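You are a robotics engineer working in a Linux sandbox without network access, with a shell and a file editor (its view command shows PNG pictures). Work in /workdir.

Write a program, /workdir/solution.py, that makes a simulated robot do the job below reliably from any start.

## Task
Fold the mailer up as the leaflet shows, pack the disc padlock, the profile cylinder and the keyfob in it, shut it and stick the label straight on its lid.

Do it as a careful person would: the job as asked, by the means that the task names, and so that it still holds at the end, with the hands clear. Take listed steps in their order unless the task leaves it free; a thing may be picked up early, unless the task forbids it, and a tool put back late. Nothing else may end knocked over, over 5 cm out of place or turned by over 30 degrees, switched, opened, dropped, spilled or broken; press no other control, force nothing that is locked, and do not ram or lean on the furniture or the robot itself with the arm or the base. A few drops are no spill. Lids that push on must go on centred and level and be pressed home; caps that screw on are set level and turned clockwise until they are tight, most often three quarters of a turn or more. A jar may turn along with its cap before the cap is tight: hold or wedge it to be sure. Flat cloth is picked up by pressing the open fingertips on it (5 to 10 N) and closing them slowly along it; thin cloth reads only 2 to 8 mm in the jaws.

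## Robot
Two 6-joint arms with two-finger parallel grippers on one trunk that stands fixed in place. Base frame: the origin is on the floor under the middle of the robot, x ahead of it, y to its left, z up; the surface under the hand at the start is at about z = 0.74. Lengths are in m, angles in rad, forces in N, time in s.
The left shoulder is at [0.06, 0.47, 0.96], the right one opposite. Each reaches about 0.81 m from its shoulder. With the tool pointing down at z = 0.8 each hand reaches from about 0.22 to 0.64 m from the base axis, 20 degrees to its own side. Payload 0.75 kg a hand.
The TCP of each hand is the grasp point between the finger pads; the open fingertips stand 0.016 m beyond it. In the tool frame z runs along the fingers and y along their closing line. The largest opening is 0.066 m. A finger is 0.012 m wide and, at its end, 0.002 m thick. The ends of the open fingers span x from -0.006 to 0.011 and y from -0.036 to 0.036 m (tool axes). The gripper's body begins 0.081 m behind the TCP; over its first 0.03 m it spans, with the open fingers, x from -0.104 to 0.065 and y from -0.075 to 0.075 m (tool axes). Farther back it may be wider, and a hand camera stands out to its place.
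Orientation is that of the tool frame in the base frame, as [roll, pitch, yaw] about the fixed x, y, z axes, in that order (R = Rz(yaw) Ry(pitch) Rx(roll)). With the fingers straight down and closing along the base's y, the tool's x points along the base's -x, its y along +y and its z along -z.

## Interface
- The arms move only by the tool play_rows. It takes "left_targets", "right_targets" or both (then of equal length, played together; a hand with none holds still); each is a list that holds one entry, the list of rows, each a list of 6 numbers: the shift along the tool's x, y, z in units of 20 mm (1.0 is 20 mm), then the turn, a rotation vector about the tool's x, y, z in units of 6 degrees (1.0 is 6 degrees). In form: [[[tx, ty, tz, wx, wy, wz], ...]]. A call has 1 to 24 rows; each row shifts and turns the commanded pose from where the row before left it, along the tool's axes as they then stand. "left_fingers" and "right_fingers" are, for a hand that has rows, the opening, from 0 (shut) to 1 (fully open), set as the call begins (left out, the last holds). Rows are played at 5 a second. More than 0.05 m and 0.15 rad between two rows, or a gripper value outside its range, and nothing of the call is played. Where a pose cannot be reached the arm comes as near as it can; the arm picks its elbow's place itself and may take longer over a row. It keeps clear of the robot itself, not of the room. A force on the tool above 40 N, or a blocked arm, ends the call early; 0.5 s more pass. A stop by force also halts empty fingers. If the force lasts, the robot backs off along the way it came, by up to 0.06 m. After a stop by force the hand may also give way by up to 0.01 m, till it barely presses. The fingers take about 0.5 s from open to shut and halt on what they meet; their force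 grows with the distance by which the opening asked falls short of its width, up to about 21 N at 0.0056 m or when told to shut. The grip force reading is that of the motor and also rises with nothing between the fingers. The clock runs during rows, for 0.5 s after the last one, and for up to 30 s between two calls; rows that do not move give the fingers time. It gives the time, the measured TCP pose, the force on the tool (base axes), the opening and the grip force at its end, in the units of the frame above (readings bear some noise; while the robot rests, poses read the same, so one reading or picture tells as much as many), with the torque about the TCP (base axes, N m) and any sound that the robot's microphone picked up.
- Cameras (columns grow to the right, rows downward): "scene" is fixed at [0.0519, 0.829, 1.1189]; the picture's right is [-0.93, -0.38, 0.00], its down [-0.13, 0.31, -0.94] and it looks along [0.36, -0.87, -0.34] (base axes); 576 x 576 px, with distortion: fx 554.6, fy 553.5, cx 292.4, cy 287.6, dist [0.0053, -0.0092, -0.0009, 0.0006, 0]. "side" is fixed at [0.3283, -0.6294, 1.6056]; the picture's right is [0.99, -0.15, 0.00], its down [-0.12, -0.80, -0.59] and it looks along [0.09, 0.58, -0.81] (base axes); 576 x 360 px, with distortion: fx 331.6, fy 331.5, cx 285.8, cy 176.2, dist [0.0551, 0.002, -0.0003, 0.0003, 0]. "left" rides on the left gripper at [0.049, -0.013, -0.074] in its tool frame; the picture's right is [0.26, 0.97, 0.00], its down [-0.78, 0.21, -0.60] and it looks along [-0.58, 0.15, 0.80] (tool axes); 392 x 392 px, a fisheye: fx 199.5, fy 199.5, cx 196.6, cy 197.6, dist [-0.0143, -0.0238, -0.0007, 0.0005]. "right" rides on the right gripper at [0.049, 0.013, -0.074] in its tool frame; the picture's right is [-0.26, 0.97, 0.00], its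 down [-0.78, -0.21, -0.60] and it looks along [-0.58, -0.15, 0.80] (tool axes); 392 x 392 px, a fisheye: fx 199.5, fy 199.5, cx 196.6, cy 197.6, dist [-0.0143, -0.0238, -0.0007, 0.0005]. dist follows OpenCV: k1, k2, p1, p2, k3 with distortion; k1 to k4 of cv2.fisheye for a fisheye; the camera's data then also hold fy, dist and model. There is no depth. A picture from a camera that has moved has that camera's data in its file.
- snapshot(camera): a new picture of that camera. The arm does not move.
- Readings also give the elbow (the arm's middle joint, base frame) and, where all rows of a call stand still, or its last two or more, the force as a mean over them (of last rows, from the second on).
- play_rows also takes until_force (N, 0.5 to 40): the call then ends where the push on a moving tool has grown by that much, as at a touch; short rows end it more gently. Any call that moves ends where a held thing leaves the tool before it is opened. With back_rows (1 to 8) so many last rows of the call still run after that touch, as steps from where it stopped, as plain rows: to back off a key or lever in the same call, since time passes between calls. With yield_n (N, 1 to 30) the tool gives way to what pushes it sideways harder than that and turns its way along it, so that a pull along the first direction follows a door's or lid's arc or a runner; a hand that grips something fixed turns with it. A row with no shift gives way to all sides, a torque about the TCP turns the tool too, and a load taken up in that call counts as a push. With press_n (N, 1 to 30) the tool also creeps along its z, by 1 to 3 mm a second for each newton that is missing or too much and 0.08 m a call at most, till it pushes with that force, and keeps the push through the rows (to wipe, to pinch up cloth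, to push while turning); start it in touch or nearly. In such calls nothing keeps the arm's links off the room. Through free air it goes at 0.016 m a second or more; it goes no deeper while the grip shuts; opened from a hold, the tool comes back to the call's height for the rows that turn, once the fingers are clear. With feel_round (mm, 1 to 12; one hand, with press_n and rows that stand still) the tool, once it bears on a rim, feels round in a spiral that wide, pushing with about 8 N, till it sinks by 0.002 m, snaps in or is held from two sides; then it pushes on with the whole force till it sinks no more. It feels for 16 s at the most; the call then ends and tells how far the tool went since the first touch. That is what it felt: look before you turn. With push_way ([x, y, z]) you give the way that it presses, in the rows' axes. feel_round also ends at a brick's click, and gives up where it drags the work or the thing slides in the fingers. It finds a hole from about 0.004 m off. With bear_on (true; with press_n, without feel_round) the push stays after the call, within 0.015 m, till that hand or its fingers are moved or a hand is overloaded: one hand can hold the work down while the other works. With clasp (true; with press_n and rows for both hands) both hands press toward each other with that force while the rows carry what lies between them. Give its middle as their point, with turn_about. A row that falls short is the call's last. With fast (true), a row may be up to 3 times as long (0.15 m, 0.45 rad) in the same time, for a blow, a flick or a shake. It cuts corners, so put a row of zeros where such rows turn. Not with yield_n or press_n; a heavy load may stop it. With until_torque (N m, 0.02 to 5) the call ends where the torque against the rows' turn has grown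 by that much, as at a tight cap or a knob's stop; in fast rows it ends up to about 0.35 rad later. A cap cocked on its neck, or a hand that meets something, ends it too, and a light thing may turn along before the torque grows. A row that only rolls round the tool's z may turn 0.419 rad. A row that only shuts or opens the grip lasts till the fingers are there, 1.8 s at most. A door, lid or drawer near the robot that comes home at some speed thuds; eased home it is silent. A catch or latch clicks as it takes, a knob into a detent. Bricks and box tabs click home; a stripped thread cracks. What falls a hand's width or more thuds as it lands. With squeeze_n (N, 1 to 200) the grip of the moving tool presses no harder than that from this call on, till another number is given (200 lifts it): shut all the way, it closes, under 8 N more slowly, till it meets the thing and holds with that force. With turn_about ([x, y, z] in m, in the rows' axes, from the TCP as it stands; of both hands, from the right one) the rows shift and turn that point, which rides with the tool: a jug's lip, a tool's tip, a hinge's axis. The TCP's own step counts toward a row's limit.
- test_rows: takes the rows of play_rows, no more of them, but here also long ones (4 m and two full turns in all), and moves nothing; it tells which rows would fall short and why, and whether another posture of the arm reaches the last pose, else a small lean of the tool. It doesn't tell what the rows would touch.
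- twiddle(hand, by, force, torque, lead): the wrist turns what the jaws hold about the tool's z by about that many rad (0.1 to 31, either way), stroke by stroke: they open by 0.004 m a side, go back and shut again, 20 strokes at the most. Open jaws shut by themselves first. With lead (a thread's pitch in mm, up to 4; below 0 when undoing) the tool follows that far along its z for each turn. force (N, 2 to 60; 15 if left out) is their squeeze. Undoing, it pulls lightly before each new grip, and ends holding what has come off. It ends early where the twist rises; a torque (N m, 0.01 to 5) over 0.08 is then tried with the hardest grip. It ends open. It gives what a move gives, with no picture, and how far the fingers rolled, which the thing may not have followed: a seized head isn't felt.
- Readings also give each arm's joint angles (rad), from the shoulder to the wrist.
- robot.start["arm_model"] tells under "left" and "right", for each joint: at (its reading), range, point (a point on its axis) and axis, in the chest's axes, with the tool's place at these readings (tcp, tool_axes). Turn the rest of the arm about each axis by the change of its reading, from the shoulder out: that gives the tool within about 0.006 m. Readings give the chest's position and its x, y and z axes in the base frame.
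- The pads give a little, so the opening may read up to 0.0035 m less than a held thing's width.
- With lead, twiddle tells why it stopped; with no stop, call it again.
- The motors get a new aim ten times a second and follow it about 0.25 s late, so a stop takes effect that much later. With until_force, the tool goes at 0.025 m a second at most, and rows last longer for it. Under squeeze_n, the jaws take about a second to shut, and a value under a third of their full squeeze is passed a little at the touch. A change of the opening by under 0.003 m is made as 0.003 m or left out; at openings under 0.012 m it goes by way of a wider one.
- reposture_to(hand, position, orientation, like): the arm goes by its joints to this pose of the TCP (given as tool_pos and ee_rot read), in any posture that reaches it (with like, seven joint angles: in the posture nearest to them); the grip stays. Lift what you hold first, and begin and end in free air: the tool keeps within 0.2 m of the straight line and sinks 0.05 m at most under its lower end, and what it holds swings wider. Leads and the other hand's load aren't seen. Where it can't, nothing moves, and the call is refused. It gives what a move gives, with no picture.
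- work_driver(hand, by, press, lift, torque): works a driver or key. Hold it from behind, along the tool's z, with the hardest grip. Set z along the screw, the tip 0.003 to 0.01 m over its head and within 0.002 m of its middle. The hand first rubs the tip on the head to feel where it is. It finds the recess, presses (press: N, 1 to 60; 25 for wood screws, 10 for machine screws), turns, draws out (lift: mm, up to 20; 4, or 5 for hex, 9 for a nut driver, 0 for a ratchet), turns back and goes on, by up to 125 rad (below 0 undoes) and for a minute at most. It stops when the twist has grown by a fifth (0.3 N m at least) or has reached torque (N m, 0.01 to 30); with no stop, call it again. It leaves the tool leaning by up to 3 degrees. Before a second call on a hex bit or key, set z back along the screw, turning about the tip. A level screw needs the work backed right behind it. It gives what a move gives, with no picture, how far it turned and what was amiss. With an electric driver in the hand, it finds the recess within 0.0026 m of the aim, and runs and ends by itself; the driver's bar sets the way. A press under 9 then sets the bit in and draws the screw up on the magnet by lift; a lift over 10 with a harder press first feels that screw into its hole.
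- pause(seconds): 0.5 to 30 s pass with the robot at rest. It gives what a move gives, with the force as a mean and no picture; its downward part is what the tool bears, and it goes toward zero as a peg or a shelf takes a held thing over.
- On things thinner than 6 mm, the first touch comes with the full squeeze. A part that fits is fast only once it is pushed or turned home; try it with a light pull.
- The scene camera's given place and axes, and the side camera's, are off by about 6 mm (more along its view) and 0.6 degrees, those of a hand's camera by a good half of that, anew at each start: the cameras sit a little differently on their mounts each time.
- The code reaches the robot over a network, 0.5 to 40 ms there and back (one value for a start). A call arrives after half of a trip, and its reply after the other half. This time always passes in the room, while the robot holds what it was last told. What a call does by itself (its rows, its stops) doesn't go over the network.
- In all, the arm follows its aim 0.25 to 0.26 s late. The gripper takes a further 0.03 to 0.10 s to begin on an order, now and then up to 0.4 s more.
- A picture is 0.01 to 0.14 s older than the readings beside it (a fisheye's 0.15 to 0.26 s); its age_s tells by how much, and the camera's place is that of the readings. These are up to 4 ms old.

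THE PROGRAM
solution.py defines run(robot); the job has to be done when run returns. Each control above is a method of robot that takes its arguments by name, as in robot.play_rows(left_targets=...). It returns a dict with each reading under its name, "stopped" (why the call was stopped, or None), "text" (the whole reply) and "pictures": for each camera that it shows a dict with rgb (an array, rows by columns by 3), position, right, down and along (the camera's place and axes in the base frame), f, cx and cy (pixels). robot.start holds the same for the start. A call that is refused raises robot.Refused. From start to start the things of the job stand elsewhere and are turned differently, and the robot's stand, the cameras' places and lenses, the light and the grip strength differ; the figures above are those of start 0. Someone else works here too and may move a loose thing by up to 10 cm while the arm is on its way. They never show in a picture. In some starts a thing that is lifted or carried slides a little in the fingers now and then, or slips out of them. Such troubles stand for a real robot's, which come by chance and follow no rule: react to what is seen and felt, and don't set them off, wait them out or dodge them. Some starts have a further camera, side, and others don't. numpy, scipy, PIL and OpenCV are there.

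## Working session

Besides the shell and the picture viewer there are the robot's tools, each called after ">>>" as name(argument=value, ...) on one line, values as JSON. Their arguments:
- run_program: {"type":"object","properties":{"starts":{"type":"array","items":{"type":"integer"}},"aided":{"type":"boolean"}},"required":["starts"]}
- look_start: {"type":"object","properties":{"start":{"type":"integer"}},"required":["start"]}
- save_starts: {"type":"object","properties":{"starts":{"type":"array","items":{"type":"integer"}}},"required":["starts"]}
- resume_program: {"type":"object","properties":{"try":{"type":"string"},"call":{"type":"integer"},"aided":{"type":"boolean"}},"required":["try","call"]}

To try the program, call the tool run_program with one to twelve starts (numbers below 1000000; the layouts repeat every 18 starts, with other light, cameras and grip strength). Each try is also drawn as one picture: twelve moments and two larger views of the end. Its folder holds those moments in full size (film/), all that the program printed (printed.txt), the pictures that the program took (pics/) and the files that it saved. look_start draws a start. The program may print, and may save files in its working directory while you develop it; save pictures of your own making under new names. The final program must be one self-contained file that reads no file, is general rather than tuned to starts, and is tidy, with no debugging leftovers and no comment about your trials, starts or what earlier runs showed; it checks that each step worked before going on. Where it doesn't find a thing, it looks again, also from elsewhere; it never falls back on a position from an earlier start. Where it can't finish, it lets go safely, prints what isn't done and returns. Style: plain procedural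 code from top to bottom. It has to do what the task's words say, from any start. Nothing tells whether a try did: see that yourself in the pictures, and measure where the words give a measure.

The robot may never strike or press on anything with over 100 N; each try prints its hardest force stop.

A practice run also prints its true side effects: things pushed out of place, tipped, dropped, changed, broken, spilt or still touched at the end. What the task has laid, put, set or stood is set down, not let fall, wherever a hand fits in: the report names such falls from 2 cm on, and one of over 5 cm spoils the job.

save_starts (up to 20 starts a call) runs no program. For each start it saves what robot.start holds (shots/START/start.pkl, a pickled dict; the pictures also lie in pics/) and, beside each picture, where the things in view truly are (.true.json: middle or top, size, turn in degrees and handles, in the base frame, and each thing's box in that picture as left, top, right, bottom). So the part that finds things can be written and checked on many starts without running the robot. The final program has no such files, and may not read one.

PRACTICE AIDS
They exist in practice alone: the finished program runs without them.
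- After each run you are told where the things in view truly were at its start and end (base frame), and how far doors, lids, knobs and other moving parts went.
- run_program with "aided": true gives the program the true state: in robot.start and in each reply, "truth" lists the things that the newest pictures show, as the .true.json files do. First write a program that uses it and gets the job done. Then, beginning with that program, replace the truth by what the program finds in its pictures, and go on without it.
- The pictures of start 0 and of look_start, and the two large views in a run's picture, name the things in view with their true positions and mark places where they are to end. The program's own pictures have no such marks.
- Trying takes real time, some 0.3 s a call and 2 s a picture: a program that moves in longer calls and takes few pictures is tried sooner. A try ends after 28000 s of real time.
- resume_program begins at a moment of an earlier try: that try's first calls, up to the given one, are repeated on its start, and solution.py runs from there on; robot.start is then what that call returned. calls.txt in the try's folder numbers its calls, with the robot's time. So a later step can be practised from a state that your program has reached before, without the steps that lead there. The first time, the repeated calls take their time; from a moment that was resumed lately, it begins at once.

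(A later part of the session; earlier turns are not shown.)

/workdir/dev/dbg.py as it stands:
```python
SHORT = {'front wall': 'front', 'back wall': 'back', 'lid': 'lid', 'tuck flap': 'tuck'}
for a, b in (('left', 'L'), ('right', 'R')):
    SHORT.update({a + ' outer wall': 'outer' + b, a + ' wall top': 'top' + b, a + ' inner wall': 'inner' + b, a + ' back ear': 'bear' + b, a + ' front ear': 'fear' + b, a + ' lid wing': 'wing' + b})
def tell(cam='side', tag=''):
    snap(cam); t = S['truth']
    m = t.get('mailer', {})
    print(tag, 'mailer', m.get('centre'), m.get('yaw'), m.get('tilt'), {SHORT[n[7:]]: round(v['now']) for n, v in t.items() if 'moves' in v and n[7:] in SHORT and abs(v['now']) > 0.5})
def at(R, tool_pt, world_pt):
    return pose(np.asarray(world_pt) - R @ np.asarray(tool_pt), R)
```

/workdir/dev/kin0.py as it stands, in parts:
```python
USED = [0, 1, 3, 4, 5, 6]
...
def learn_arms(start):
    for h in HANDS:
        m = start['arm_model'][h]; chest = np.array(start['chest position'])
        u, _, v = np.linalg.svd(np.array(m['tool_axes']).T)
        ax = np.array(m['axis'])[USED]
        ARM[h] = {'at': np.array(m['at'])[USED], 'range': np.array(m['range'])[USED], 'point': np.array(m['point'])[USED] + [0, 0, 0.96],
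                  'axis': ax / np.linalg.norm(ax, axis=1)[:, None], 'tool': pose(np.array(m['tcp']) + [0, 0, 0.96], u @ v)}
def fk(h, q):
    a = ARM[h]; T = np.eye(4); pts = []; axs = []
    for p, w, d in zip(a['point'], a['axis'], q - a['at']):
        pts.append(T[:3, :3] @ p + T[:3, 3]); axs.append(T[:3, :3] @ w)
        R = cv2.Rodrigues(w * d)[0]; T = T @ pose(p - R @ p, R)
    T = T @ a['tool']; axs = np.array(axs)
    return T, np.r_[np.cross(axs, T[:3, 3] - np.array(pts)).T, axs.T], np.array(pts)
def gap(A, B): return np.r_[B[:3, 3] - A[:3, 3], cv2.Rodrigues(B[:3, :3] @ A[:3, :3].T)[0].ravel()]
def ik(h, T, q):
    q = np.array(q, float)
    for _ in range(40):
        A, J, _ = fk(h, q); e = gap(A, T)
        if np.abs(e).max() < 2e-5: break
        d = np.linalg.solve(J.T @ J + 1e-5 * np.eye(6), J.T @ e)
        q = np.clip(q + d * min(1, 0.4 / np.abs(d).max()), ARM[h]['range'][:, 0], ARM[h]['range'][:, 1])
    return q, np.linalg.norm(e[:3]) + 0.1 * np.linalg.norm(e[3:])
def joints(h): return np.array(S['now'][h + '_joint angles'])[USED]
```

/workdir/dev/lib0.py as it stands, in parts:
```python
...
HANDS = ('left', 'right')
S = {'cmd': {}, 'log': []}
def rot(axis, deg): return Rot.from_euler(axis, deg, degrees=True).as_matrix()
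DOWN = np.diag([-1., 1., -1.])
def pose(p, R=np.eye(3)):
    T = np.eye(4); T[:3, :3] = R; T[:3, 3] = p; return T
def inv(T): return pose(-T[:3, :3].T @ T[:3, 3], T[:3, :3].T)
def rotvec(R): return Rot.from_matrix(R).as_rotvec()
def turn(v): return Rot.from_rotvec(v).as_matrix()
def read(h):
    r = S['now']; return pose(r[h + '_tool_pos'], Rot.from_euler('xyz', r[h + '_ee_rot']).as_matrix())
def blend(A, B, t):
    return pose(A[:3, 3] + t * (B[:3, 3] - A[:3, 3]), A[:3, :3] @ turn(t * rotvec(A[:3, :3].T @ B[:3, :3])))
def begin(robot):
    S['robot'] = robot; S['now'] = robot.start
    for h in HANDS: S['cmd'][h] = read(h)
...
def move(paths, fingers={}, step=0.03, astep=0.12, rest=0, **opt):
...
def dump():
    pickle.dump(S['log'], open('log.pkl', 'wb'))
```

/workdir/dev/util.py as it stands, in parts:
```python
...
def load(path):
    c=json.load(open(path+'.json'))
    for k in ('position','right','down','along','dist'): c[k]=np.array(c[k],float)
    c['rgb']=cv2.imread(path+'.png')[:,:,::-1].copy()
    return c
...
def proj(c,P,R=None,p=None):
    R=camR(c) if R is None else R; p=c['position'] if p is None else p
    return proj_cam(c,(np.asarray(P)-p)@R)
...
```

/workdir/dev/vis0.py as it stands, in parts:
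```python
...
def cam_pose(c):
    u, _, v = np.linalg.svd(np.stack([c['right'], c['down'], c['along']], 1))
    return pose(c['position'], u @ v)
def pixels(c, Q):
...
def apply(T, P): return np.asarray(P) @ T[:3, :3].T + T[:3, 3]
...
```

```bash
cd /workdir/dev; cat > t3.py <<'E'
exec(open('lib0.py').read()); exec(open('kin0.py').read())
from scipy.optimize import least_squares
def grav(h,q):
    T,J,pts=fk(h,q); ax=J[3:].T; out=[]
    # torque features: unit mass at elbow, wrist, tcp, and hand offset
    g=np.array([0,0,-1.0])
    for P,first in ((pts[2],2),(pts[4],4),(T[:3,3],6),(T[:3,3]-0.1*T[:3,2]-0.1*T[:3,0],6)):
        t=np.array([ax[j]@np.cross(P-pts[j],g) if j<first else 0 for j in range(6)]); out.append(t)
    return np.array(out).T
for st in (0,8,13):
  learn_arms(pickle.load(open(f'/workdir/shots/{st}/start.pkl','rb')))
  log=pickle.load(open(f'/workdir/runs/005_start{st}/log.pkl','rb'))
  for h in HANDS:
    QR=[];QC=[];G=[]
    for e in log:
        S['now']=e[1]; q=joints(h); QR.append(ik(h,read(h),q)[0]); QC.append(ik(h,e[2][h],q)[0]); G.append(grav(h,q))
    QR,QC,G=map(np.array,(QR,QC,G)); out=[]
    for j in range(6):
        def res(x):
            sag=G[1:,j]@x[2:6]*(j>0); f=x[0]+x[1]*np.abs(G[1:,j,2]-0.5*G[1:,j,3]*0)*(j>0)
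            c=QC[1:,j]*1000+sag; pred=np.clip(QR[:-1,j]*1000,c-f,c+f)
            return np.r_[(pred-QR[1:,j]*1000)[np.arange(1,len(QR))%7!=0],x[1:]*0.02]
        r=least_squares(res,[6,0,0,0,0,0.],loss='soft_l1')
        print(st,h[0],j,'f %.1f fl %.1f'%tuple(r.x[:2]),'sag',np.round(r.x[2:],1),'mean sag %.1f'%np.mean(G[:,j]@r.x[2:]),'mean f %.1f'%np.mean(r.x[0]+r.x[1]*abs(G[:,j,2])),'rms %.2f'%np.sqrt(np.mean(r.fun[:-5]**2)))
E
python3 t3.py
```

```text
0 l 0 f 2.5 fl 0.0 sag [0. 0. 0. 0.] mean sag 0.0 mean f 2.5 rms 1.79
0 l 1 f 8.4 fl 11.2 sag [ 43.9   4.9   7.5 -15.1] mean sag 5.8 mean f 13.6 rms 2.32
0 l 2 f 8.5 fl -5.6 sag [ -0.   -5.9  31.5 -27.9] mean sag -2.6 mean f 7.0 rms 3.09
0 l 3 f 2.1 fl 25.6 sag [-0.   0.1 -4.6 18.2] mean sag -0.2 mean f 3.9 rms 4.64
0 l 4 f 3.9 fl -8.6 sag [ -0.   -0.  -18.5  23. ] mean sag 1.5 mean f 3.6 rms 3.40
0 l 5 f 3.0 fl 0.0 sag [ 0. -0.  0. 79.] mean sag 1.6 mean f 3.0 rms 4.26
0 r 0 f 3.0 fl 0.0 sag [0. 0. 0. 0.] mean sag 0.0 mean f 3.0 rms 2.43
0 r 1 f 2.9 fl 25.0 sag [131.5 -21.7  -9.   -8.6] mean sag 6.6 mean f 14.4 rms 3.10
0 r 2 f 10.0 fl -10.2 sag [ -0.   28.5  14.3 -28.3] mean sag 1.7 mean f 7.2 rms 7.19
0 r 3 f 1.3 fl 18.9 sag [ -0.    5.3 -55.1 -89.1] mean sag 7.9 mean f 2.6 rms 7.14
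0 r 4 f 5.6 fl -21.1 sag [  0.    0.  -27.3  14.7] mean sag 1.2 mean f 4.8 rms 5.39
0 r 5 f 2.5 fl -0.3 sag [  0.   -0.    0.4 -50.5] mean sag -1.0 mean f 2.5 rms 5.32
8 l 0 f 2.5 fl 0.0 sag [0. 0. 0. 0.] mean sag 0.0 mean f 2.5 rms 3.01
8 l 1 f 6.1 fl 19.0 sag [116.5 -54.6 -18.3  28.7] mean sag 4.0 mean f 14.8 rms 2.87
8 l 2 f 5.3 fl 13.4 sag [ -0.   20.   41.2 -44.7] mean sag 1.0 mean f 8.9 rms 4.78
8 l 3 f 2.5 fl 12.7 sag [  0.    0.3 -18.8   6.6] mean sag 0.9 mean f 3.4 rms 4.74
8 l 4 f 3.9 fl -4.9 sag [  0.   -0.  -26.2  12.9] mean sag 1.2 mean f 3.7 rms 4.28
8 l 5 f 3.6 fl 0.1 sag [ 0.   0.  -0.5 16.5] mean sag 0.3 mean f 3.6 rms 4.23
8 r 0 f 2.5 fl 0.0 sag [0. 0. 0. 0.] mean sag 0.0 mean f 2.5 rms 3.10
8 r 1 f 5.2 fl 18.2 sag [120.9 -14.1 -30.3  11.4] mean sag 8.7 mean f 13.6 rms 2.69
8 r 2 f 2.8 fl 16.5 sag [ -0.   53.5  17.7 -61. ] mean sag -1.9 mean f 7.3 rms 6.45
8 r 3 f 1.2 fl 17.7 sag [  0.    0.8 -44.1 -82.9] mean sag 6.9 mean f 2.5 rms 6.50
8 r 4 f 3.3 fl 9.5 sag [  0.   -0.  -40.1  12.1] mean sag 1.4 mean f 3.7 rms 5.56
8 r 5 f 3.0 fl 0.0 sag [ -0.   -0.   -0.3 -46.3] mean sag -0.9 mean f 3.0 rms 6.97
13 l 0 f 2.5 fl 0.0 sag [0. 0. 0. 0.] mean sag 0.0 mean f 2.5 rms 2.69
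13 l 1 f 5.9 fl 15.8 sag [ 77.    9.3  -8.2 -13.7] mean sag 7.4 mean f 13.1 rms 3.07
13 l 2 f 10.5 fl -9.0 sag [ -0.  -17.6  77.  -52.2] mean sag -1.6 mean f 8.1 rms 4.67
13 l 3 f 3.9 fl 9.0 sag [ -0.    0.8 -30.   -4.4] mean sag 2.0 mean f 4.5 rms 4.53
13 l 4 f 4.3 fl -7.6 sag [ -0.    0.  -47.4  32.9] mean sag 2.7 mean f 4.0 rms 3.85
13 l 5 f 3.3 fl 0.2 sag [-0.   0.   0.8 43.6] mean sag 0.9 mean f 3.3 rms 4.76
13 r 0 f 2.7 fl 0.0 sag [0. 0. 0. 0.] mean sag 0.0 mean f 2.7 rms 3.08
13 r 1 f 2.4 fl 22.8 sag [114.  -29.3 -22.3  13.9] mean sag 5.5 mean f 12.9 rms 4.31
13 r 2 f -1.7 fl 32.4 sag [  0.   16.3  38.2 -40.3] mean sag 1.0 mean f 7.0 rms 7.87
13 r 3 f 2.8 fl 12.8 sag [ -0.   -2.3 -60.5 -33.8] mean sag 5.6 mean f 3.8 rms 5.71
13 r 4 f 4.1 fl 7.0 sag [ -0.    0.  -45.4  26.6] mean sag 2.1 mean f 4.4 rms 5.88
13 r 5 f 3.3 fl -0.0 sag [  0.    0.    0.5 -17.1] mean sag -0.3 mean f 3.3 rms 5.04
```

```bash
cd /workdir/dev; cat > t3.py <<'E'
exec(open('lib0.py').read()); exec(open('kin0.py').read())
from scipy.optimize import least_squares
def grav(h,q):
    T,J,pts=fk(h,q); ax=J[3:].T; out=[]
    g=np.array([0,0,-1.0])
    for P,first in ((pts[2],2),(pts[4],4),(T[:3,3]-0.1*T[:3,2]-0.01*T[:3,0],6)):
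        t=np.array([ax[j]@np.cross(P-pts[j],g) if j<first else 0 for j in range(6)]); out.append(t)
    return np.array(out).T@np.array([0.8,0.7,0.9])*9.81
for st in (0,8,13):
  s0=pickle.load(open(f'/workdir/shots/{st}/start.pkl','rb')); learn_arms(s0)
  log=pickle.load(open(f'/workdir/runs/005_start{st}/log.pkl','rb'))
  for h in HANDS:
    S['now']=s0; T0=read(h)
    QR=[];QC=[];G=[];JI=[]
    for e in log:
        S['now']=e[1]; q=joints(h); QR.append(ik(h,read(h),q)[0]); QC.append(ik(h,e[2][h],q)[0]); G.append(grav(h,q))
        T,J,_=fk(h,q); d=T[:3,3]-T0[:3,3]; A=np.eye(6); A[:3,3:]=-np.array([[0,-d[2],d[1]],[d[2],0,-d[0]],[-d[1],d[0],0]]); JI.append(np.linalg.solve(J,A))
    QR,QC,G,JI=map(np.array,(QR,QC,G,JI)); use=np.arange(1,len(QR))%7!=0
    def res(x):
        f=x[0:6]+x[6:12]*abs(G[1:]); c=QC[1:]*1000+JI[1:]@x[18:24]+G[1:]*x[12:18]
        pred=np.clip(QR[:-1]*1000,c-f,c+f)
        return np.r_[(pred-QR[1:]*1000)[use].ravel(),x[6:18]*0.3]
    r=least_squares(res,np.r_[3,13,7,3,4,3,np.zeros(18)],loss='soft_l1'); x=r.x; R=r.fun[:-12].reshape(-1,6)
    np.set_printoptions(precision=1)
    print(st,h[0],'f',x[:6],'fl',x[6:12],'sag',x[12:18],'rms',np.sqrt((R**2).mean(0)),'med',np.median(abs(R),0)); print('    E',x[18:],'to down',1000*rotvec(DOWN@T0[:3,:3].T),'G',G.mean(0))
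E
python3 t3.py
```

```text
0 l f [2.4 2.7 9.8 2.7 4.4 3. ] fl [-0.   1.3 -0.6  4.4 -4.   0.2] sag [ 0.   2.   1.5  9.4  5.7 16.1] rms [1.5 1.9 3.1 3.  3.5 3.5] med [1.1 1.3 2.2 1.8 1.9 2.6]
    E [  1.2  -0.2   7.2 -10.1 -14.4   2.7] to down [ -6.6 -12.    3.6] G [ 0.   8.6  4.2 -0.3 -0.   0. ]
0 r f [2.8 3.2 4.4 1.7 4.  2.2] fl [-0.   1.3  0.8  2.   0.7  0.2] sag [-0.   2.   2.4 10.5  7.5 26.9] rms [1.6 2.1 3.9 2.5 3.8 3.2] med [0.9 1.2 2.6 1.5 2.8 1.9]
    E [  0.8   1.5   8.5  19.7 -13.3  -1. ] to down [12.6 -9.  -3.6] G [ 0.   8.6  4.2 -0.3 -0.1  0. ]
8 l f [ 1.8  2.3 -2.4  2.1  3.5  3.7] fl [ 0.   1.4  2.7  3.5 -2.   0.4] sag [0.  2.4 1.1 9.2 4.9 5.1] rms [1.9 2.6 5.  3.3 3.9 3.9] med [1.2 1.4 2.4 2.1 2.8 2.7]
    E [  0.8   0.5   8.5 -12.1 -15.1   2.5] to down [-10.6 -12.    5.7] G [ 0.   8.5  4.2 -0.3 -0.   0. ]
8 r f [ 2.   1.4 -1.6  1.7  2.2  3.2] fl [0.  1.4 2.1 2.8 4.6 0.9] sag [0.  2.2 1.8 9.9 1.6 3.8] rms [2.5 2.9 5.1 3.4 4.1 4.8] med [1.5 1.6 2.7 2.  2.2 2.6]
    E [  0.5   0.7   8.5  18.3 -14.4   0. ] to down [ 13.6 -11.   -1.7] G [ 0.   8.6  4.2 -0.3 -0.1  0. ]
13 l f [2.5 5.  8.4 2.6 3.6 3. ] fl [-0.   0.9 -0.1  4.   0.5  1.4] sag [0.  2.1 2.4 8.7 3.6 2.7] rms [2.3 2.6 4.2 3.  3.7 4. ] med [1.4 1.5 2.7 2.1 2.2 2.9]
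    E [  1.3  -0.2   7.  -14.1 -15.3   2.3] to down [-10.6 -12.    3.7] G [ 0.   8.6  4.2 -0.3 -0.   0. ]
13 r f [2.4 1.5 2.3 3.2 5.  3.4] fl [-0.   1.3  1.2  0.1 -3.8 -0.2] sag [0.  1.8 2.6 7.6 3.6 0.5] rms [2.4 3.1 5.1 3.4 4.7 4.5] med [1.7 2.  3.  2.  2.5 2.1]
    E [  0.9   1.    8.9  16.3 -12.   -1.4] to down [11.6 -9.  -3.6] G [ 0.   8.6  4.2 -0.3 -0.1  0. ]
```

```bash
cd /workdir/dev; cat > mov0.py <<'E'
RUB = np.array([2.4, 3.0, 3.0, 2.3, 3.8, 3.0]) / 1000
RUB_LOAD = np.array([0, 1.25, 1.1, 2.5, 0, 0]) / 1000
SAG = np.array([0, 2.05, 2.0, 9.2, 4.5, 5.0]) / 1000
def weight_torques(h, q):
    T, J, pts = fk(h, q); ax = J[3:].T; tau = np.zeros(6)
    for P, n, w in ((pts[2], 2, 7.85), (pts[4], 4, 6.87), (T[:3, 3] - 0.1 * T[:3, 2] - 0.01 * T[:3, 0], 6, 8.83)):
        d = P - pts[:n]; tau[:n] += w * (ax[:n, 1] * d[:, 0] - ax[:n, 0] * d[:, 1])
    return tau
def real(h): return fk(h, ik(h, read(h), joints(h))[0] + S['off'][h])[0]
def anchor(h, T):
    q, e = ik(h, T, joints(h))
    like = np.zeros(7); like[USED] = q
    r = S['robot'].reposture_to(hand=h, position=[float(v) for v in T[:3, 3]], orientation=[float(v) for v in Rot.from_matrix(T[:3, :3]).as_euler('xyz')], like=[float(v) for v in like])
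    S['now'] = r; S['cmd'][h] = T; resync(h)
def resync(h):
    S['q'][h] = ik(h, read(h), joints(h))[0]; S['aim'][h] = fk(h, S['q'][h] + S['off'][h])[0]
    tau = weight_torques(h, S['q'][h])
    S['way'][h] = np.clip((ik(h, S['cmd'][h], S['q'][h])[0] + SAG * tau - S['q'][h]) / (RUB + RUB_LOAD * abs(tau)), -1, 1)
def setup(robot):
    begin(robot); learn_arms(robot.start)
    S.update(q={}, aim={}, way={}, off={h: np.zeros(6) for h in HANDS})
    for h in HANDS: resync(h)
def go(paths, fingers={}, step=0.03, astep=0.11, rest=0, **opt):
    paths = {h: [S['aim'][h]] + (list(p) if isinstance(p, list) else [p]) for h, p in paths.items()}
    m = max(len(p) for p in paths.values())
    for p in paths.values(): p += [p[-1]] * (m - len(p))
    fine = {h: [] for h in paths}
    for k in range(1, m):
        n = 1
        for p in paths.values():
            D = gap(p[k - 1], p[k])
            n = max(n, int(np.ceil(np.linalg.norm(D[:3]) / step)), int(np.ceil(np.linalg.norm(D[3:]) / astep)))
        for h, p in paths.items(): fine[h] += [blend(p[k - 1], p[k], (i + 1) / n) for i in range(n)]
    cmds = {}
    for h, p in fine.items():
        cmds[h] = []; q = S['q'][h]; way = S['way'][h]
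        for T in p:
            q1, e = ik(h, T, q + S['off'][h]); q1 = q1 - S['off'][h]
            if e > 0.002: print('   UNREACHABLE', h, T[:3, 3], round(e, 4), q1)
            tau = weight_torques(h, q1); way = np.clip(way + (q1 - q) / 0.001, -1, 1); q = q1
            cmds[h].append(fk(h, q + way * (RUB + RUB_LOAD * abs(tau)) - SAG * tau)[0])
        S['q'][h] = q; S['way'][h] = way; S['aim'][h] = p[-1]
    ok = move(cmds, fingers, step=0.0495, astep=0.148, rest=rest, **opt)
    if not ok and 'measured one' in (S['now']['stopped'] or ''):
        for h in HANDS: S['cmd'][h] = read(h); resync(h)
    return ok
def show(h, tag=''):
    D = gap(S['aim'][h], real(h)); r = S['now']
    print(tag, h[0], 't', r['clock'], 'real-aim', np.round(D[:3] * 1000, 1), np.round(np.degrees(D[3:]), 1), 'F', r[h + '_ft_force'], 'w', r[h + '_gripper_width'])
E
cat > e2.py <<'E'
def run(robot):
    setup(robot)
    for h, s in (('left', 1), ('right', -1)): anchor(h, pose([0.36, s * 0.2, 0.95], DOWN)); show(h); print(read(h)[:3, 3])
    B = pose([0.303, -0.057, 0.74], rot('z', -8.8)); RB = B[:3, :3]
    W = lambda x, y, z: apply(B, np.array([x, y, z]) / 1000)
    RL = RB @ rot('x', -15) @ DOWN; tip = [0, 0, 0.016]
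    RR = RB @ rot('x', 40) @ DOWN; low = [0, -0.034, 0.016]
    eR = np.array([0.005, -0.002, 0.001])
    go({'left': at(RL, tip, W(0, 60, 30)), 'right': at(RR, low, W(0, -255, 30) - eR)}, {'left': 0}); show('left'); show('right')
    go({'left': at(RL, tip, W(0, 60, -6)), 'right': at(RR, low, W(0, -255, -0.5) - eR)}, step=0.01, rest=1); show('left'); show('right')
    tell('right')
    for y, z in [(-248, 0), (-243, 0), (-240, 0), (-238, 0), (-237, 4), (-236, 8), (-234, 14), (-230, 20), (-220, 30), (-200, 40), (-160, 50), (-130, 55), (-110, 55)]:
        go({'right': at(RR, low, W(0, y, z) - eR)}, step=0.008, rest=1); show('right', str((y, z))); tell('right')
    tell('scene')
    go({'right': at(RR, low, W(0, -260, 70) - eR)}, step=0.02, rest=3); tell('side')
    robot.pause(seconds=5); tell('side')
    dump()
E
cat lib0.py vis0.py kin0.py mov0.py dbg.py e2.py > ../solution.py
```

```text
(no output)
```

>>> run_program(starts=[0], aided=true)

```text
start 0: the program ran to its end; ended at 30 s after 36 calls; force stops 1, the hardest at 44 N; side effects: order box is still touched; picture: runs/006_start0/film.png
truly, at the start (base frame, m): mailer middle [0.303, -0.057, 0.741], turned -99.0 degrees; disc padlock middle [0.339, 0.295, 0.749], turned 136.0 degrees; mailer inside top [0.307, -0.058, 0.743], turned -99.0 degrees; profile cylinder middle [0.463, 0.396, 0.748], turned 71.0 degrees; keyfob middle [0.546, 0.231, 0.748], turned -11.0 degrees; label middle [0.437, -0.392, 0.815], turned -122.0 degrees; mailer right outer wall middle [0.282, -0.193, 0.741], turned to 0.0 degrees (shut 90.0, open 0.0); mailer right back ear middle [0.376, -0.197, 0.741], turned to 0.0 degrees (shut 90.0, open 0.0); mailer back wall middle [0.397, -0.072,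 0.741], turned to -0.0 degrees (shut 90.0, open 0.0); mailer right wall top middle [0.277, -0.229, 0.741], turned to 0.0 degrees (shut 90.0, open 0.0); mailer left inner wall middle [0.335, 0.151, 0.741], turned to 0.0 degrees (shut 90.0, open 0.0); mailer right front ear middle [0.191, -0.169, 0.741], turned to -0.0 degrees (shut 90.0, open 0.0); mailer front wall middle [0.209, -0.043, 0.741], turned to 0.0 degrees (shut 90.0, open 0.0); mailer right inner wall middle [0.271, -0.265, 0.741], turned to 0.0 degrees (shut 90.0, open 0.0); mailer left wall top middle [0.33, 0.115, 0.741], turned to 0.0 degrees (shut 90.0, open 0.0); mailer right lid wing middle [0.472, -0.201, 0.741], turned to 0.0 degrees (shut 90.0, open 0.0)
truly, at the end (base frame, m): mailer middle [0.33, -0.01, 0.741], turned -100.0 degrees; disc padlock middle [0.339, 0.295, 0.749], turned 136.0 degrees; mailer inside top [0.334, -0.011, 0.743], turned -100.0 degrees; profile cylinder middle [0.463, 0.396, 0.748], turned 71.0 degrees; keyfob middle [0.546, 0.231, 0.748], turned -11.0 degrees; label middle [0.437, -0.392, 0.815], turned -122.0 degrees; mailer front wall middle [0.237, 0.007, 0.742], turned to 0.0 degrees (shut 90.0, open 0.0); mailer back wall middle [0.424, -0.027, 0.741], turned to 0.0 degrees (shut 90.0, open 0.0); mailer left outer wall middle [0.355, 0.125, 0.742], turned to 0.1 degrees (shut 90.0, open 0.0); mailer right inner wall middle [0.293, -0.215, 0.754], turned to 21.1 degrees (shut 90.0, open 0.0); mailer left front ear middle [0.261, 0.132, 0.742], turned to 0.0 degrees (shut 90.0, open 0.0); mailer left back ear middle [0.445, 0.098, 0.742], turned to 0.0 degrees (shut 90.0, open 0.0); mailer left wall top middle [0.361, 0.161, 0.742], turned to -0.0 degrees (shut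 90.0, open 0.0); mailer right wall top middle [0.299, -0.181, 0.742], turned to 0.2 degrees (shut 90.0, open 0.0); mailer right outer wall middle [0.306, -0.145, 0.742], turned to 0.0 degrees (shut 90.0, open 0.0); mailer right front ear middle [0.215, -0.119, 0.742], turned to 0.0 degrees (shut 90.0, open 0.0)
truly, parts that move: mailer right outer wall turns from 90 (shut) to 0 (open) degrees: 0 at the start, 0 to 0.8 on the way, 0 at the end; mailer right back ear turns from 90 (shut) to 0 (open) degrees: 0 at the start, 0 to 0 on the way, 0 at the end; mailer back wall turns from 90 (shut) to 0 (open) degrees: -0 at the start, -0 to -0 on the way, 0 at the end; mailer right wall top turns from 90 (shut) to 0 (open) degrees: 0 at the start, 0 to 12 on the way, 0.2 at the end; mailer left inner wall turns from 90 (shut) to 0 (open) degrees: 0 at the start, 0 to 0 on the way, 0 at the end; mailer right front ear turns from 90 (shut) to 0 (open) degrees: -0 at the start, -0 to -0 on the way, 0 at the end; mailer front wall turns from 90 (shut) to 0 (open) degrees: 0 at the start, 0 to 0 on the way, 0 at the end; mailer right inner wall turns from 90 (shut) to 0 (open) degrees: 0 at the start, 0 to 48.5 on the way, 21.1 at the end
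.3  0.3 -0.3] [-0.  -0.3  0.4] F [1.4, 1.2, 3.2] w 0.0659
 l t 6.0 real-aim [ 2.4 -6.2 11.5] [-1.2 -0.6 -0.1] F [-4.5, 9.1, 17.6] w 0.0
 r t 6.0 real-aim [-0.7  0.   0.3] [-0.   0.5 -0.4] F [-4.3, -4.1, 11.4] w 0.0657
 mailer [0.306, -0.063, 0.741] -99.0 0 {}
(-248, 0) r t 6.9 real-aim [-0.9 -6.5 -0.4] [-0.1  1.1 -1.6] F [-9.3, -14.9, 14.7] w 0.0655
 mailer [0.306, -0.063, 0.741] -99.0 0 {}
(-243, 0) r t 7.8 real-aim [ 2.3 -7.6 -0.5] [-0.4  0.1 -1.3] F [-7.6, -15.4, 18.7] w 0.0655
 mailer [0.307, -0.063, 0.741] -99.0 0 {}
(-240, 0) r t 8.8 real-aim [  2.4 -10.1  -0.5] [-0.4  0.4 -2. ] F [-9.4, -21.2, 24.0] w 0.0655
 mailer [0.307, -0.062, 0.741] -99.0 0 {}
(-238, 0) r t 9.7 real-aim [  2.4 -11.6  -0.6] [-0.5  0.4 -2.2] F [-11.4, -23.7, 26.9] w 0.0655
 mailer [0.307, -0.062, 0.741] -99.0 0 {}
(-237, 4) r t 10.7 real-aim [  1.9 -11.7  -4.4] [-1.4  0.2 -1.3] F [1.4, -14.7, -7.3] w 0.0659
 mailer [0.307, -0.062, 0.741] -99.0 0 {}
(-236, 8) r t 11.6 real-aim [  2.  -11.5  -5.7] [-1.5  0.3 -1.4] F [1.6, -13.6, -8.0] w 0.0659
 mailer [0.308, -0.061, 0.741] -99.0 0 {'outerR': 1}
(-234, 14) r t 12.6 real-aim [  2.1 -12.8  -5.5] [-1.6  0.4 -1.6] F [-1.6, -16.0, -8.0] w 0.0659
 mailer [0.308, -0.061, 0.741] -99.0 0 {'innerR': 4, 'topR': 4}
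(-230, 20) r t 13.5 real-aim [  1.8 -12.   -4.7] [-1.6  0.6 -1.7] F [-2.2, -14.1, -5.6] w 0.0659
 mailer [0.31, -0.057, 0.741] -99.0 0 {'innerR': 6, 'topR': 6}
(-220, 30) r t 14.7 real-aim [  1.9 -11.3  -3.8] [-1.3  0.5 -1.6] F [-3.3, -15.9, -2.7] w 0.0659
 mailer [0.313, -0.05, 0.741] -100.0 0 {'innerR': 11, 'topR': 10}
(-200, 40) r t 16.0 real-aim [  4.1 -13.4  -2.5] [-1.1  0.4 -2. ] F [-5.5, -18.9, 1.8] w 0.0659
 mailer [0.318, -0.039, 0.741] -100.0 0 {'innerR': 20, 'topR': 12}
(-160, 50) r t 18.0 real-aim [ 11.2 -14.6  -0. ] [-0.5 -0.4 -2.6] F [-8.2, -25.0, 19.8] w 0.0659
 mailer [0.329, -0.012, 0.741] -100.0 0 {'innerR': 48}
   ! stopped in row 3 (right hand): the force on the tool passed its limit at 44 N (the readings are from after the stop); the commanded pose is now the measured one []
(-130, 55) r t 18.9 real-aim [0. 0. 0.] [0. 0. 0.] F [0.0, -2.6, 0.4] w 0.0659
 mailer [0.33, -0.01, 0.741] -100.0 0 {'innerR': 44, 'topR': 5}
(-110, 55) r t 21.4 real-aim [1.7 1.5 3.6] [ 0.5 -0.9 -0.1] F [-3.9, -4.4, 2.2] w 0.0659
 mailer [0.33, -0.01, 0.741] -100.0 0 {'innerR': 21}
 mailer [0.33, -0.01, 0.741] -100.0 0 {'innerR': 21}
 mailer [0.33, -0.01, 0.741] -100.0 0 {'innerR': 21}
 mailer [0.33, -0.01, 0.741] -100.0 0 {'innerR': 21}
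```

```bash
cd /workdir/dev; cat > e4.py <<'E'
def run(robot):
    setup(robot)
    anchor('left', pose([0.36, 0.25, 0.9], DOWN)); tip = [0, 0, 0.016]
    for p, R in (([0.43, 0.25], DOWN), ([0.5, 0.13], rot('x', -35) @ rot('z', -40) @ DOWN)):
        go({'left': at(R, tip, p + [0.77])}, {'left': 0}); go({'left': at(R, tip, p + [0.74])}, step=0.01); S['log'].append(('mark',))
        T = at(R, tip, p + [0.734]); go({'left': T}); 
        for d in np.eye(6):
            for s in (1, -1, 0):
                go({'left': pose(T[:3, 3] + s * d[:3] * 0.004, turn(s * d[3:] * 0.02) @ T[:3, :3])}); 
        S['log'].append(('end',))
        go({'left': at(R, tip, p + [0.79])})
    dump()
E
cat lib0.py vis0.py kin0.py mov0.py dbg.py e4.py > ../solution.py
cat > t4.py <<'E'
exec(open('lib0.py').read()); exec(open('kin0.py').read());exec(open('mov0.py').read())
import glob
learn_arms(pickle.load(open('/workdir/shots/0/start.pkl','rb')))
log=pickle.load(open(sorted(glob.glob('/workdir/runs/*/log.pkl'))[-1],'rb')); h='left'; on=False; D=[]
for e in log:
    if e[0]=='mark': on=True; D=[]
    elif e[0]=='end':
        on=False; D=np.array(D); np.set_printoptions(precision=2)
        for j in range(6):
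            k=np.polyfit(D[:,j],D[:,6+j],1); print(j,'K',k,'spread dq',D[:,j].std()*1000,'res',np.std(np.polyval(k,D[:,j])-D[:,6+j]))
        print(np.c_[D[:,:6]*1000,D[:,12:]][:11])
    elif on:
        S['now']=e[1]; q=ik(h,read(h),joints(h))[0]; qc=ik(h,e[2][h],q)[0]; J=fk(h,q)[1]; w=np.r_[e[1][h+'_ft_force'],e[1][h+'_moment']]
        D.append(np.r_[q-qc-SAG*weight_torques(h,q),J.T@w,w])
E
```

```text
(no output)
```

>>> run_program(starts=[0])

```text
start 0: the program ran to its end; ended at 38 s after 45 calls; force stops 0; side effects: none; picture: runs/007_start0/film.png
truly, at the start (base frame, m): mailer middle [0.303, -0.057, 0.741], turned -99.0 degrees; disc padlock middle [0.339, 0.295, 0.749], turned 136.0 degrees; mailer inside top [0.307, -0.058, 0.743], turned -99.0 degrees; profile cylinder middle [0.463, 0.396, 0.748], turned 71.0 degrees; keyfob middle [0.546, 0.231, 0.748], turned -11.0 degrees; label middle [0.437, -0.392, 0.815], turned -122.0 degrees; mailer right outer wall middle [0.282, -0.193, 0.741], turned to 0.0 degrees (shut 90.0, open 0.0); mailer right back ear middle [0.376, -0.197, 0.741], turned to 0.0 degrees (shut 90.0, open 0.0); mailer back wall middle [0.397, -0.072, 0.741], turned to -0.0 degrees (shut 90.0, open 0.0); mailer right wall top middle [0.277, -0.229, 0.741], turned to 0.0 degrees (shut 90.0, open 0.0); mailer left inner wall middle [0.335, 0.151, 0.741], turned to 0.0 degrees (shut 90.0, open 0.0); mailer right front ear middle [0.191, -0.169, 0.741], turned to -0.0 degrees (shut 90.0, open 0.0); mailer front wall middle [0.209, -0.043, 0.741], turned to 0.0 degrees (shut 90.0, open 0.0); mailer right inner wall middle [0.271, -0.265, 0.741], turned to 0.0 degrees (shut 90.0, open 0.0); mailer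 left wall top middle [0.33, 0.115, 0.741], turned to 0.0 degrees (shut 90.0, open 0.0); mailer right lid wing middle [0.472, -0.201, 0.741], turned to 0.0 degrees (shut 90.0, open 0.0)
truly, at the end (base frame, m): mailer middle [0.303, -0.057, 0.741], turned -99.0 degrees; disc padlock middle [0.383, 0.263, 0.749], turned 132.0 degrees; mailer inside top [0.307, -0.058, 0.743], turned -99.0 degrees; profile cylinder middle [0.463, 0.396, 0.748], turned 71.0 degrees; keyfob middle [0.546, 0.231, 0.748], turned -11.0 degrees; label middle [0.437, -0.392, 0.815], turned -122.0 degrees; mailer left lid wing middle [0.508, 0.03, 0.741], turned to 0.0 degrees (shut 90.0, open 0.0); mailer left back ear middle [0.415, 0.055, 0.741], turned to 0.0 degrees (shut 90.0, open 0.0); mailer left inner wall middle [0.335, 0.151, 0.741], turned to 0.0 degrees (shut 90.0, open 0.0); mailer left wall top middle [0.33, 0.115, 0.741], turned to 0.0 degrees (shut 90.0, open 0.0); mailer left outer wall middle [0.324, 0.078, 0.741], turned to 0.0 degrees (shut 90.0, open 0.0); mailer lid middle [0.489, -0.086, 0.741], turned to -0.0 degrees (shut 90.0, open 0.0); mailer back wall middle [0.397, -0.072, 0.741], turned to -0.0 degrees (shut 90.0, open 0.0); mailer tuck flap middle [0.578, -0.099, 0.741], turned to -0.0 degrees (shut 90.0, open 0.0); mailer right outer wall middle [0.282, -0.193, 0.741], turned to 0.0 degrees (shut 90.0, open 0.0); mailer right back ear middle [0.376, -0.197, 0.741], turned to 0.0 degrees (shut 90.0, open 0.0)
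truly, parts that move: mailer right outer wall turns from 90 (shut) to 0 (open) degrees: 0 at the start, 0 to 0 on the way, 0 at the end; mailer right back ear turns from 90 (shut) to 0 (open) degrees: 0 at the start, 0 to 0 on the way, 0 at the end; mailer back wall turns from 90 (shut) to 0 (open) degrees: -0 at the start, -0 to -0 on the way, -0 at the end; mailer right wall top turns from 90 (shut) to 0 (open) degrees: 0 at the start, 0 to 0 on the way, 0 at the end; mailer left inner wall turns from 90 (shut) to 0 (open) degrees: 0 at the start, 0 to 0 on the way, 0 at the end; mailer right front ear turns from 90 (shut) to 0 (open) degrees: -0 at the start, -0 to -0 on the way, -0 at the end; mailer front wall turns from 90 (shut) to 0 (open) degrees: 0 at the start, 0 to 0 on the way, 0 at the end; mailer right inner wall turns from 90 (shut) to 0 (open) degrees: 0 at the start, 0 to 0 on the way, 0 at the end
```

```bash
cd /workdir/dev; python3 t4.py; head -5 ../runs/006_start0/printed.txt
```

```text
0 K [62.29 -0.05] spread dq 4.313773489530375 res 0.246473971790554
1 K [116.42  -1.75] spread dq 13.919266695586895 res 0.9810666776755333
2 K [274.69  -0.15] spread dq 6.045786663015318 res 1.0035252639960786
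3 K [24.56  0.01] spread dq 3.1806409427460194 res 0.09769125254115849
4 K [113.42   0.55] spread dq 7.355779080516424 res 1.3773163976996121
5 K [0.83 0.01] spread dq 4.811251789081596 res 0.05092501339723074
[[  0.38 -27.72  -2.54   3.66  24.49  -5.9  -10.9    5.7   22.6    0.26   0.35  -0.04]
 [  4.36 -30.36  13.58   5.17  23.13  -3.01 -19.1    9.8   23.6   -0.01   0.06   0.04]
 [ -7.99  -3.91  -0.16   1.12   1.17  -7.55   2.3    0.8    5.    -0.01   0.06   0.05]
 [  2.35 -27.89   7.64  -1.39  16.52   6.83 -14.1    8.7   20.1   -0.01  -0.02   0.  ]
 [  9.57  -2.37  -2.78   0.21  10.85  -1.24  -0.2   -1.3    6.7    0.24   0.25  -0.04]
 [ -9.72 -30.76  13.26  -2.59  14.34  -3.6  -17.7   11.5   24.1   -0.03   0.01   0.02]
 [  3.19  -1.17  -5.55  -4.1   17.7    4.44  -1.6    0.7    8.3    0.23   0.3    0.01]
 [  3.1    6.43  -2.58  -3.81  -4.09   2.14   7.1   -4.2   -1.5    0.2    0.18  -0.05]
 [  1.86 -38.8    4.65  -1.13  19.39  -1.01 -13.2    8.1   25.5    0.14   0.36   0.04]
 [  1.82  -2.67  -0.52   0.14   6.06  -2.98  -4.     1.6    0.9   -0.08  -0.25  -0.01]
 [ -3.21 -29.05   9.56  -0.56   4.15   3.76 -10.6    6.5   15.2   -0.09  -0.1    0.08]]
0 K [61.11 -0.22] spread dq 3.8558034202057043 res 0.7777904331730857
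1 K [119.11  -1.95] spread dq 16.38595051359272 res 0.9228170891667585
2 K [237.9    0.06] spread dq 9.029612701737685 res 0.838634968718765
3 K [1.98 0.38] spread dq 5.863774679096226 res 0.36145621716292353
4 K [156.39  -0.12] spread dq 5.727794258604157 res 1.6890656802153539
5 K [-0.54  0.07] spread dq 6.190179007372651 res 0.06788383046547805
[[  0.25 -33.52   3.81  -2.6   12.4   18.9  -15.5   12.1   20.2    0.18   0.28  -0.11]
 [  2.78 -35.06   7.59   5.1    9.2    7.31 -16.9   11.3   18.9    0.03   0.16   0.07]
 [ -6.29   1.79 -20.7   -0.68   5.27  14.98  10.8   -5.    -0.5   -0.02   0.15  -0.12]
 [  0.43 -33.14   3.94   9.11   0.86   7.27 -10.3    7.2   15.3   -0.03   0.04   0.12]
 [  5.83   0.47 -13.73  12.86  -1.68   1.58  10.    -6.7    1.1   -0.03   0.12  -0.15]
 [-11.79 -32.68   1.99   3.94  16.18   6.55 -15.2   11.7   18.3    0.07   0.13   0.07]
 [  0.83  -0.34 -15.48  -0.87   5.98  10.1    7.6   -2.9    2.5   -0.04   0.23  -0.16]
 [  1.08   4.41 -10.04  10.8   -4.21  -4.37  11.1   -5.7   -2.3   -0.11   0.14  -0.06]
 [ -2.2  -41.19   7.39   5.8   16.55  13.75 -18.5   12.5   23.     0.22   0.23  -0.02]
 [ -1.43  -2.08  -9.33  13.36   4.97   1.38   7.6   -2.3    2.8   -0.08   0.27  -0.08]
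 [ -3.81  -3.86   5.72   9.37   3.41   0.68  -2.5    1.9    1.1   -0.07   0.21  -0.04]]
 l t 1.0 real-aim [0. 0. 0.] [0. 0. 0.] F [7.3, -7.5, -0.2] w 0.0659
[0.3595 0.2012 0.9384]
 r t 2.1 real-aim [0. 0. 0.] [0. 0. 0.] F [8.2, 6.2, -1.3] w 0.0659
[ 0.3593 -0.2003  0.9385]
 l t 4.4 real-aim [-0.5 -0.4  0.6] [ 0. -0. -0.] F [-3.7, 7.9, 2.7] w 0.0
```

```bash
cd /workdir/dev; cat > grip0.py <<'E'
def slab(*layers):
    return np.array([(x, y, z) for z, x0, x1, y0, y1 in layers for x in (x0, x1) for y in (y0, y1)]) / 1000
FINGER = slab((16, -3.5, 8.5, 0, 2), (-50, -30, 35, 3, 29), (-60, -30, 35, 3, 32), (-81, -22, 27, 3, 28))
BODY = [slab((-81, -25, 35, -75, 75), (-106, -35, 38, -75, 75)),
        slab((-92, -100, -62, -22, 22), (-135, -108, -66, -22, 22)),
        slab((-120, -70, 0, -15, 15), (-140, -70, 0, -15, 15)),
        slab((-106, -22, 22, -24, 24), (-215, -22, 22, -24, 24))]
def hand_parts(h, width):
    s = 1 if h == 'right' else -1
    return [FINGER + [0, width / 2, 0], FINGER * [1, -1, 1] - [0, width / 2, 0], slab((-70, 40, 62, s * 13 - 14, s * 13 + 14), (-100, 35, 66, s * 13 - 14, s * 13 + 14))] + BODY
E
cat > t5.py <<'E'
exec(open('lib0.py').read()); exec(open('vis0.py').read()); exec(open('grip0.py').read())
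log=pickle.load(open('/workdir/runs/003_start0/log.pkl','rb'))
ims=[]
sn=[e for e in log if e[0]=='snap']
for e in sn[:4]:
    if e[1]!='scene': continue
    c=e[2]; S['now']=e[3]; T=inv(cam_pose(c))@pose([0.002,0.004,0.001])@read('left'); k=2.5
    im=cv2.resize((255*(c['rgb'][:,:,::-1]/255)**0.6).astype(np.uint8),None,fx=k,fy=k,interpolation=cv2.INTER_CUBIC)
    for P in hand_parts('left',e[3]['left_gripper_width']):
        uv=((pixels(c,apply(T,P))+.5)*k).astype(np.int32); cv2.polylines(im,[cv2.convexHull(uv)],True,(0,255,255),1)
    ims.append(im[0:850,0:620])
cv2.imwrite('/workdir/v/a.png',np.hstack(ims))
E
python3 t5.py
```

```text
(no output)
```

View /workdir/v/a.png

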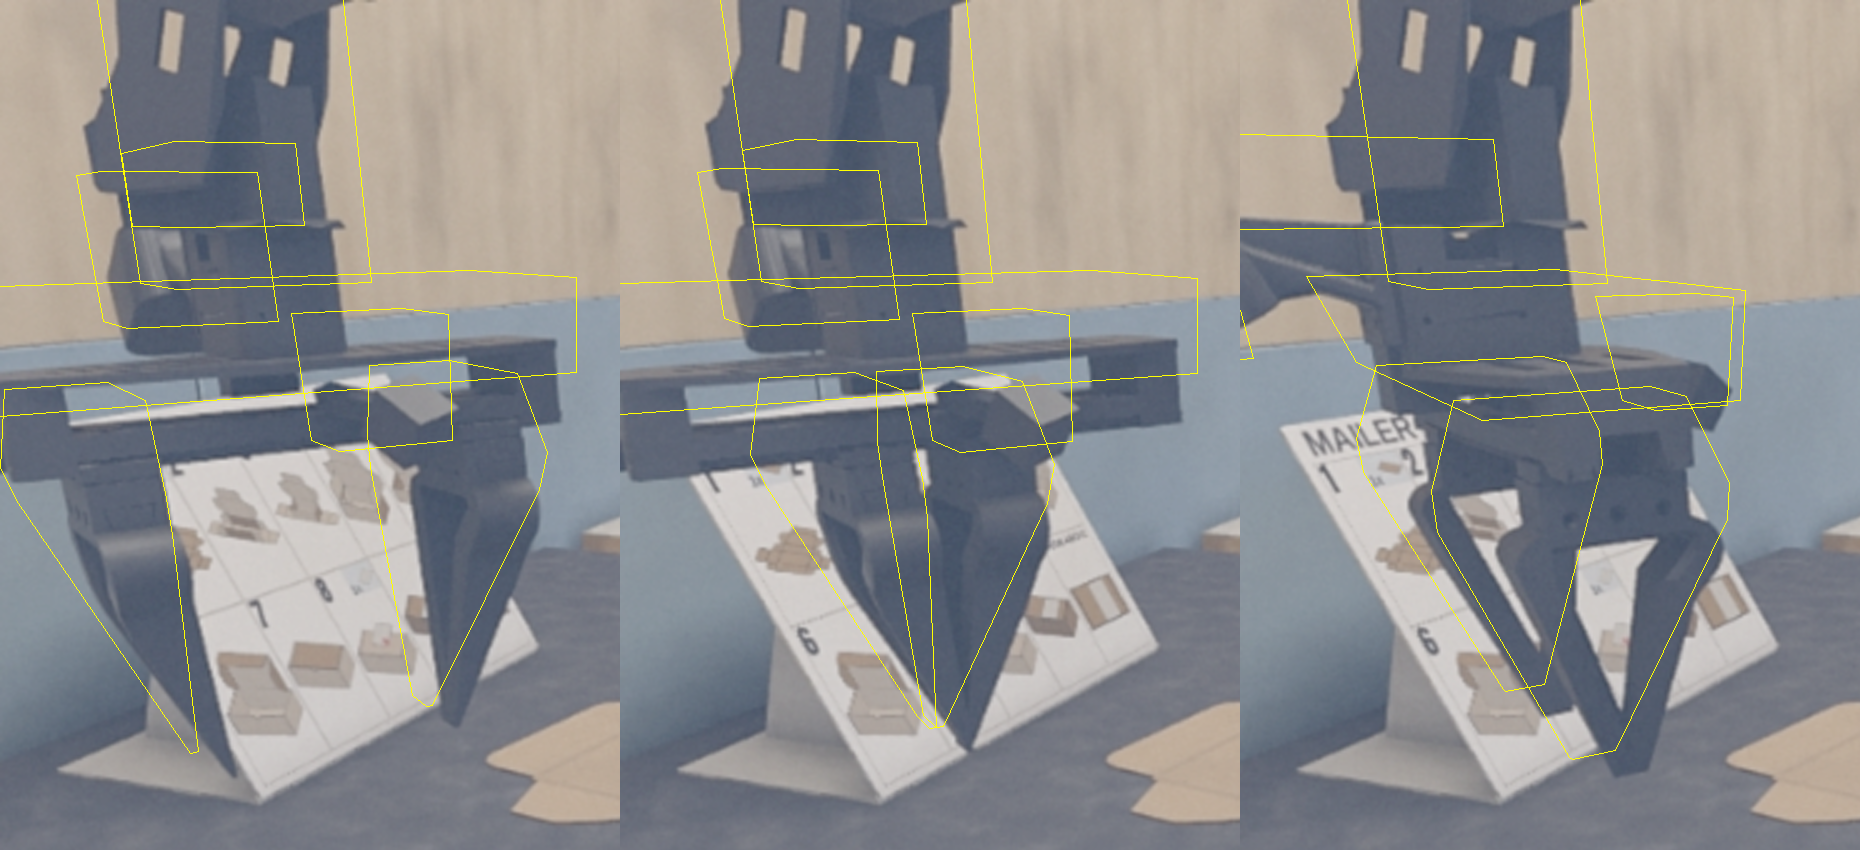

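```bash
cd /workdir/dev; cat > grip0.py <<'E'
def slab(*layers):
    return np.array([(x, y, z) for z, x0, x1, y0, y1 in layers for x in (x0, x1) for y in (y0, y1)]) / 1000
FINGER = slab((16, -3.5, 8.5, 0, 2), (-45, -29, 33, 2, 24), (-55, -29, 33, 2, 27), (-68, -22, 27, 2, 26))
BODY = [slab((-66, -25, 35, -72, 72), (-95, -35, 38, -72, 72)),
        slab((-88, -98, -62, -22, 22), (-130, -106, -66, -22, 22)),
        slab((-110, -70, 0, -15, 15), (-130, -70, 0, -15, 15)),
        slab((-95, -24, 24, -24, 24), (-215, -24, 24, -24, 24))]
def hand_parts(h, width):
    s = 1 if h == 'right' else -1
    return [FINGER + [0, width / 2, 0], FINGER * [1, -1, 1] - [0, width / 2, 0], slab((-68, 40, 60, s * 13 - 14, s * 13 + 14), (-92, 35, 65, s * 13 - 14, s * 13 + 14))] + BODY
E
cat > t6.py <<'E'
from util import *
ims=[]
for i,cam in [(13,'scene'),(6,'scene'),(8,'scene'),(7,'side'),(1,'side'),(12,'side')]:
    c=load(f'/workdir/shots/{i}/pics/000_{cam}'); im=(255*(c['rgb'][:,:,::-1]/255)**0.6).astype(np.uint8)
    if cam=='scene': pass
    for x,z,col in [(0.19,0.833,(0,255,0)),(0.19,0.77,(0,255,255))]:
        P=np.c_[np.full(40,x),np.linspace(-0.62,0.62,40),np.full(40,z)]
        for u in proj(c,P): cv2.circle(im,(int(u[0]),int(u[1])),1,col,-1)
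    ims.append(im)
cv2.imwrite('/workdir/v/a.png',np.vstack([np.hstack(ims[:3]),np.hstack(ims[3:])]))
E
python3 t6.py
```

```text
(no output)
```

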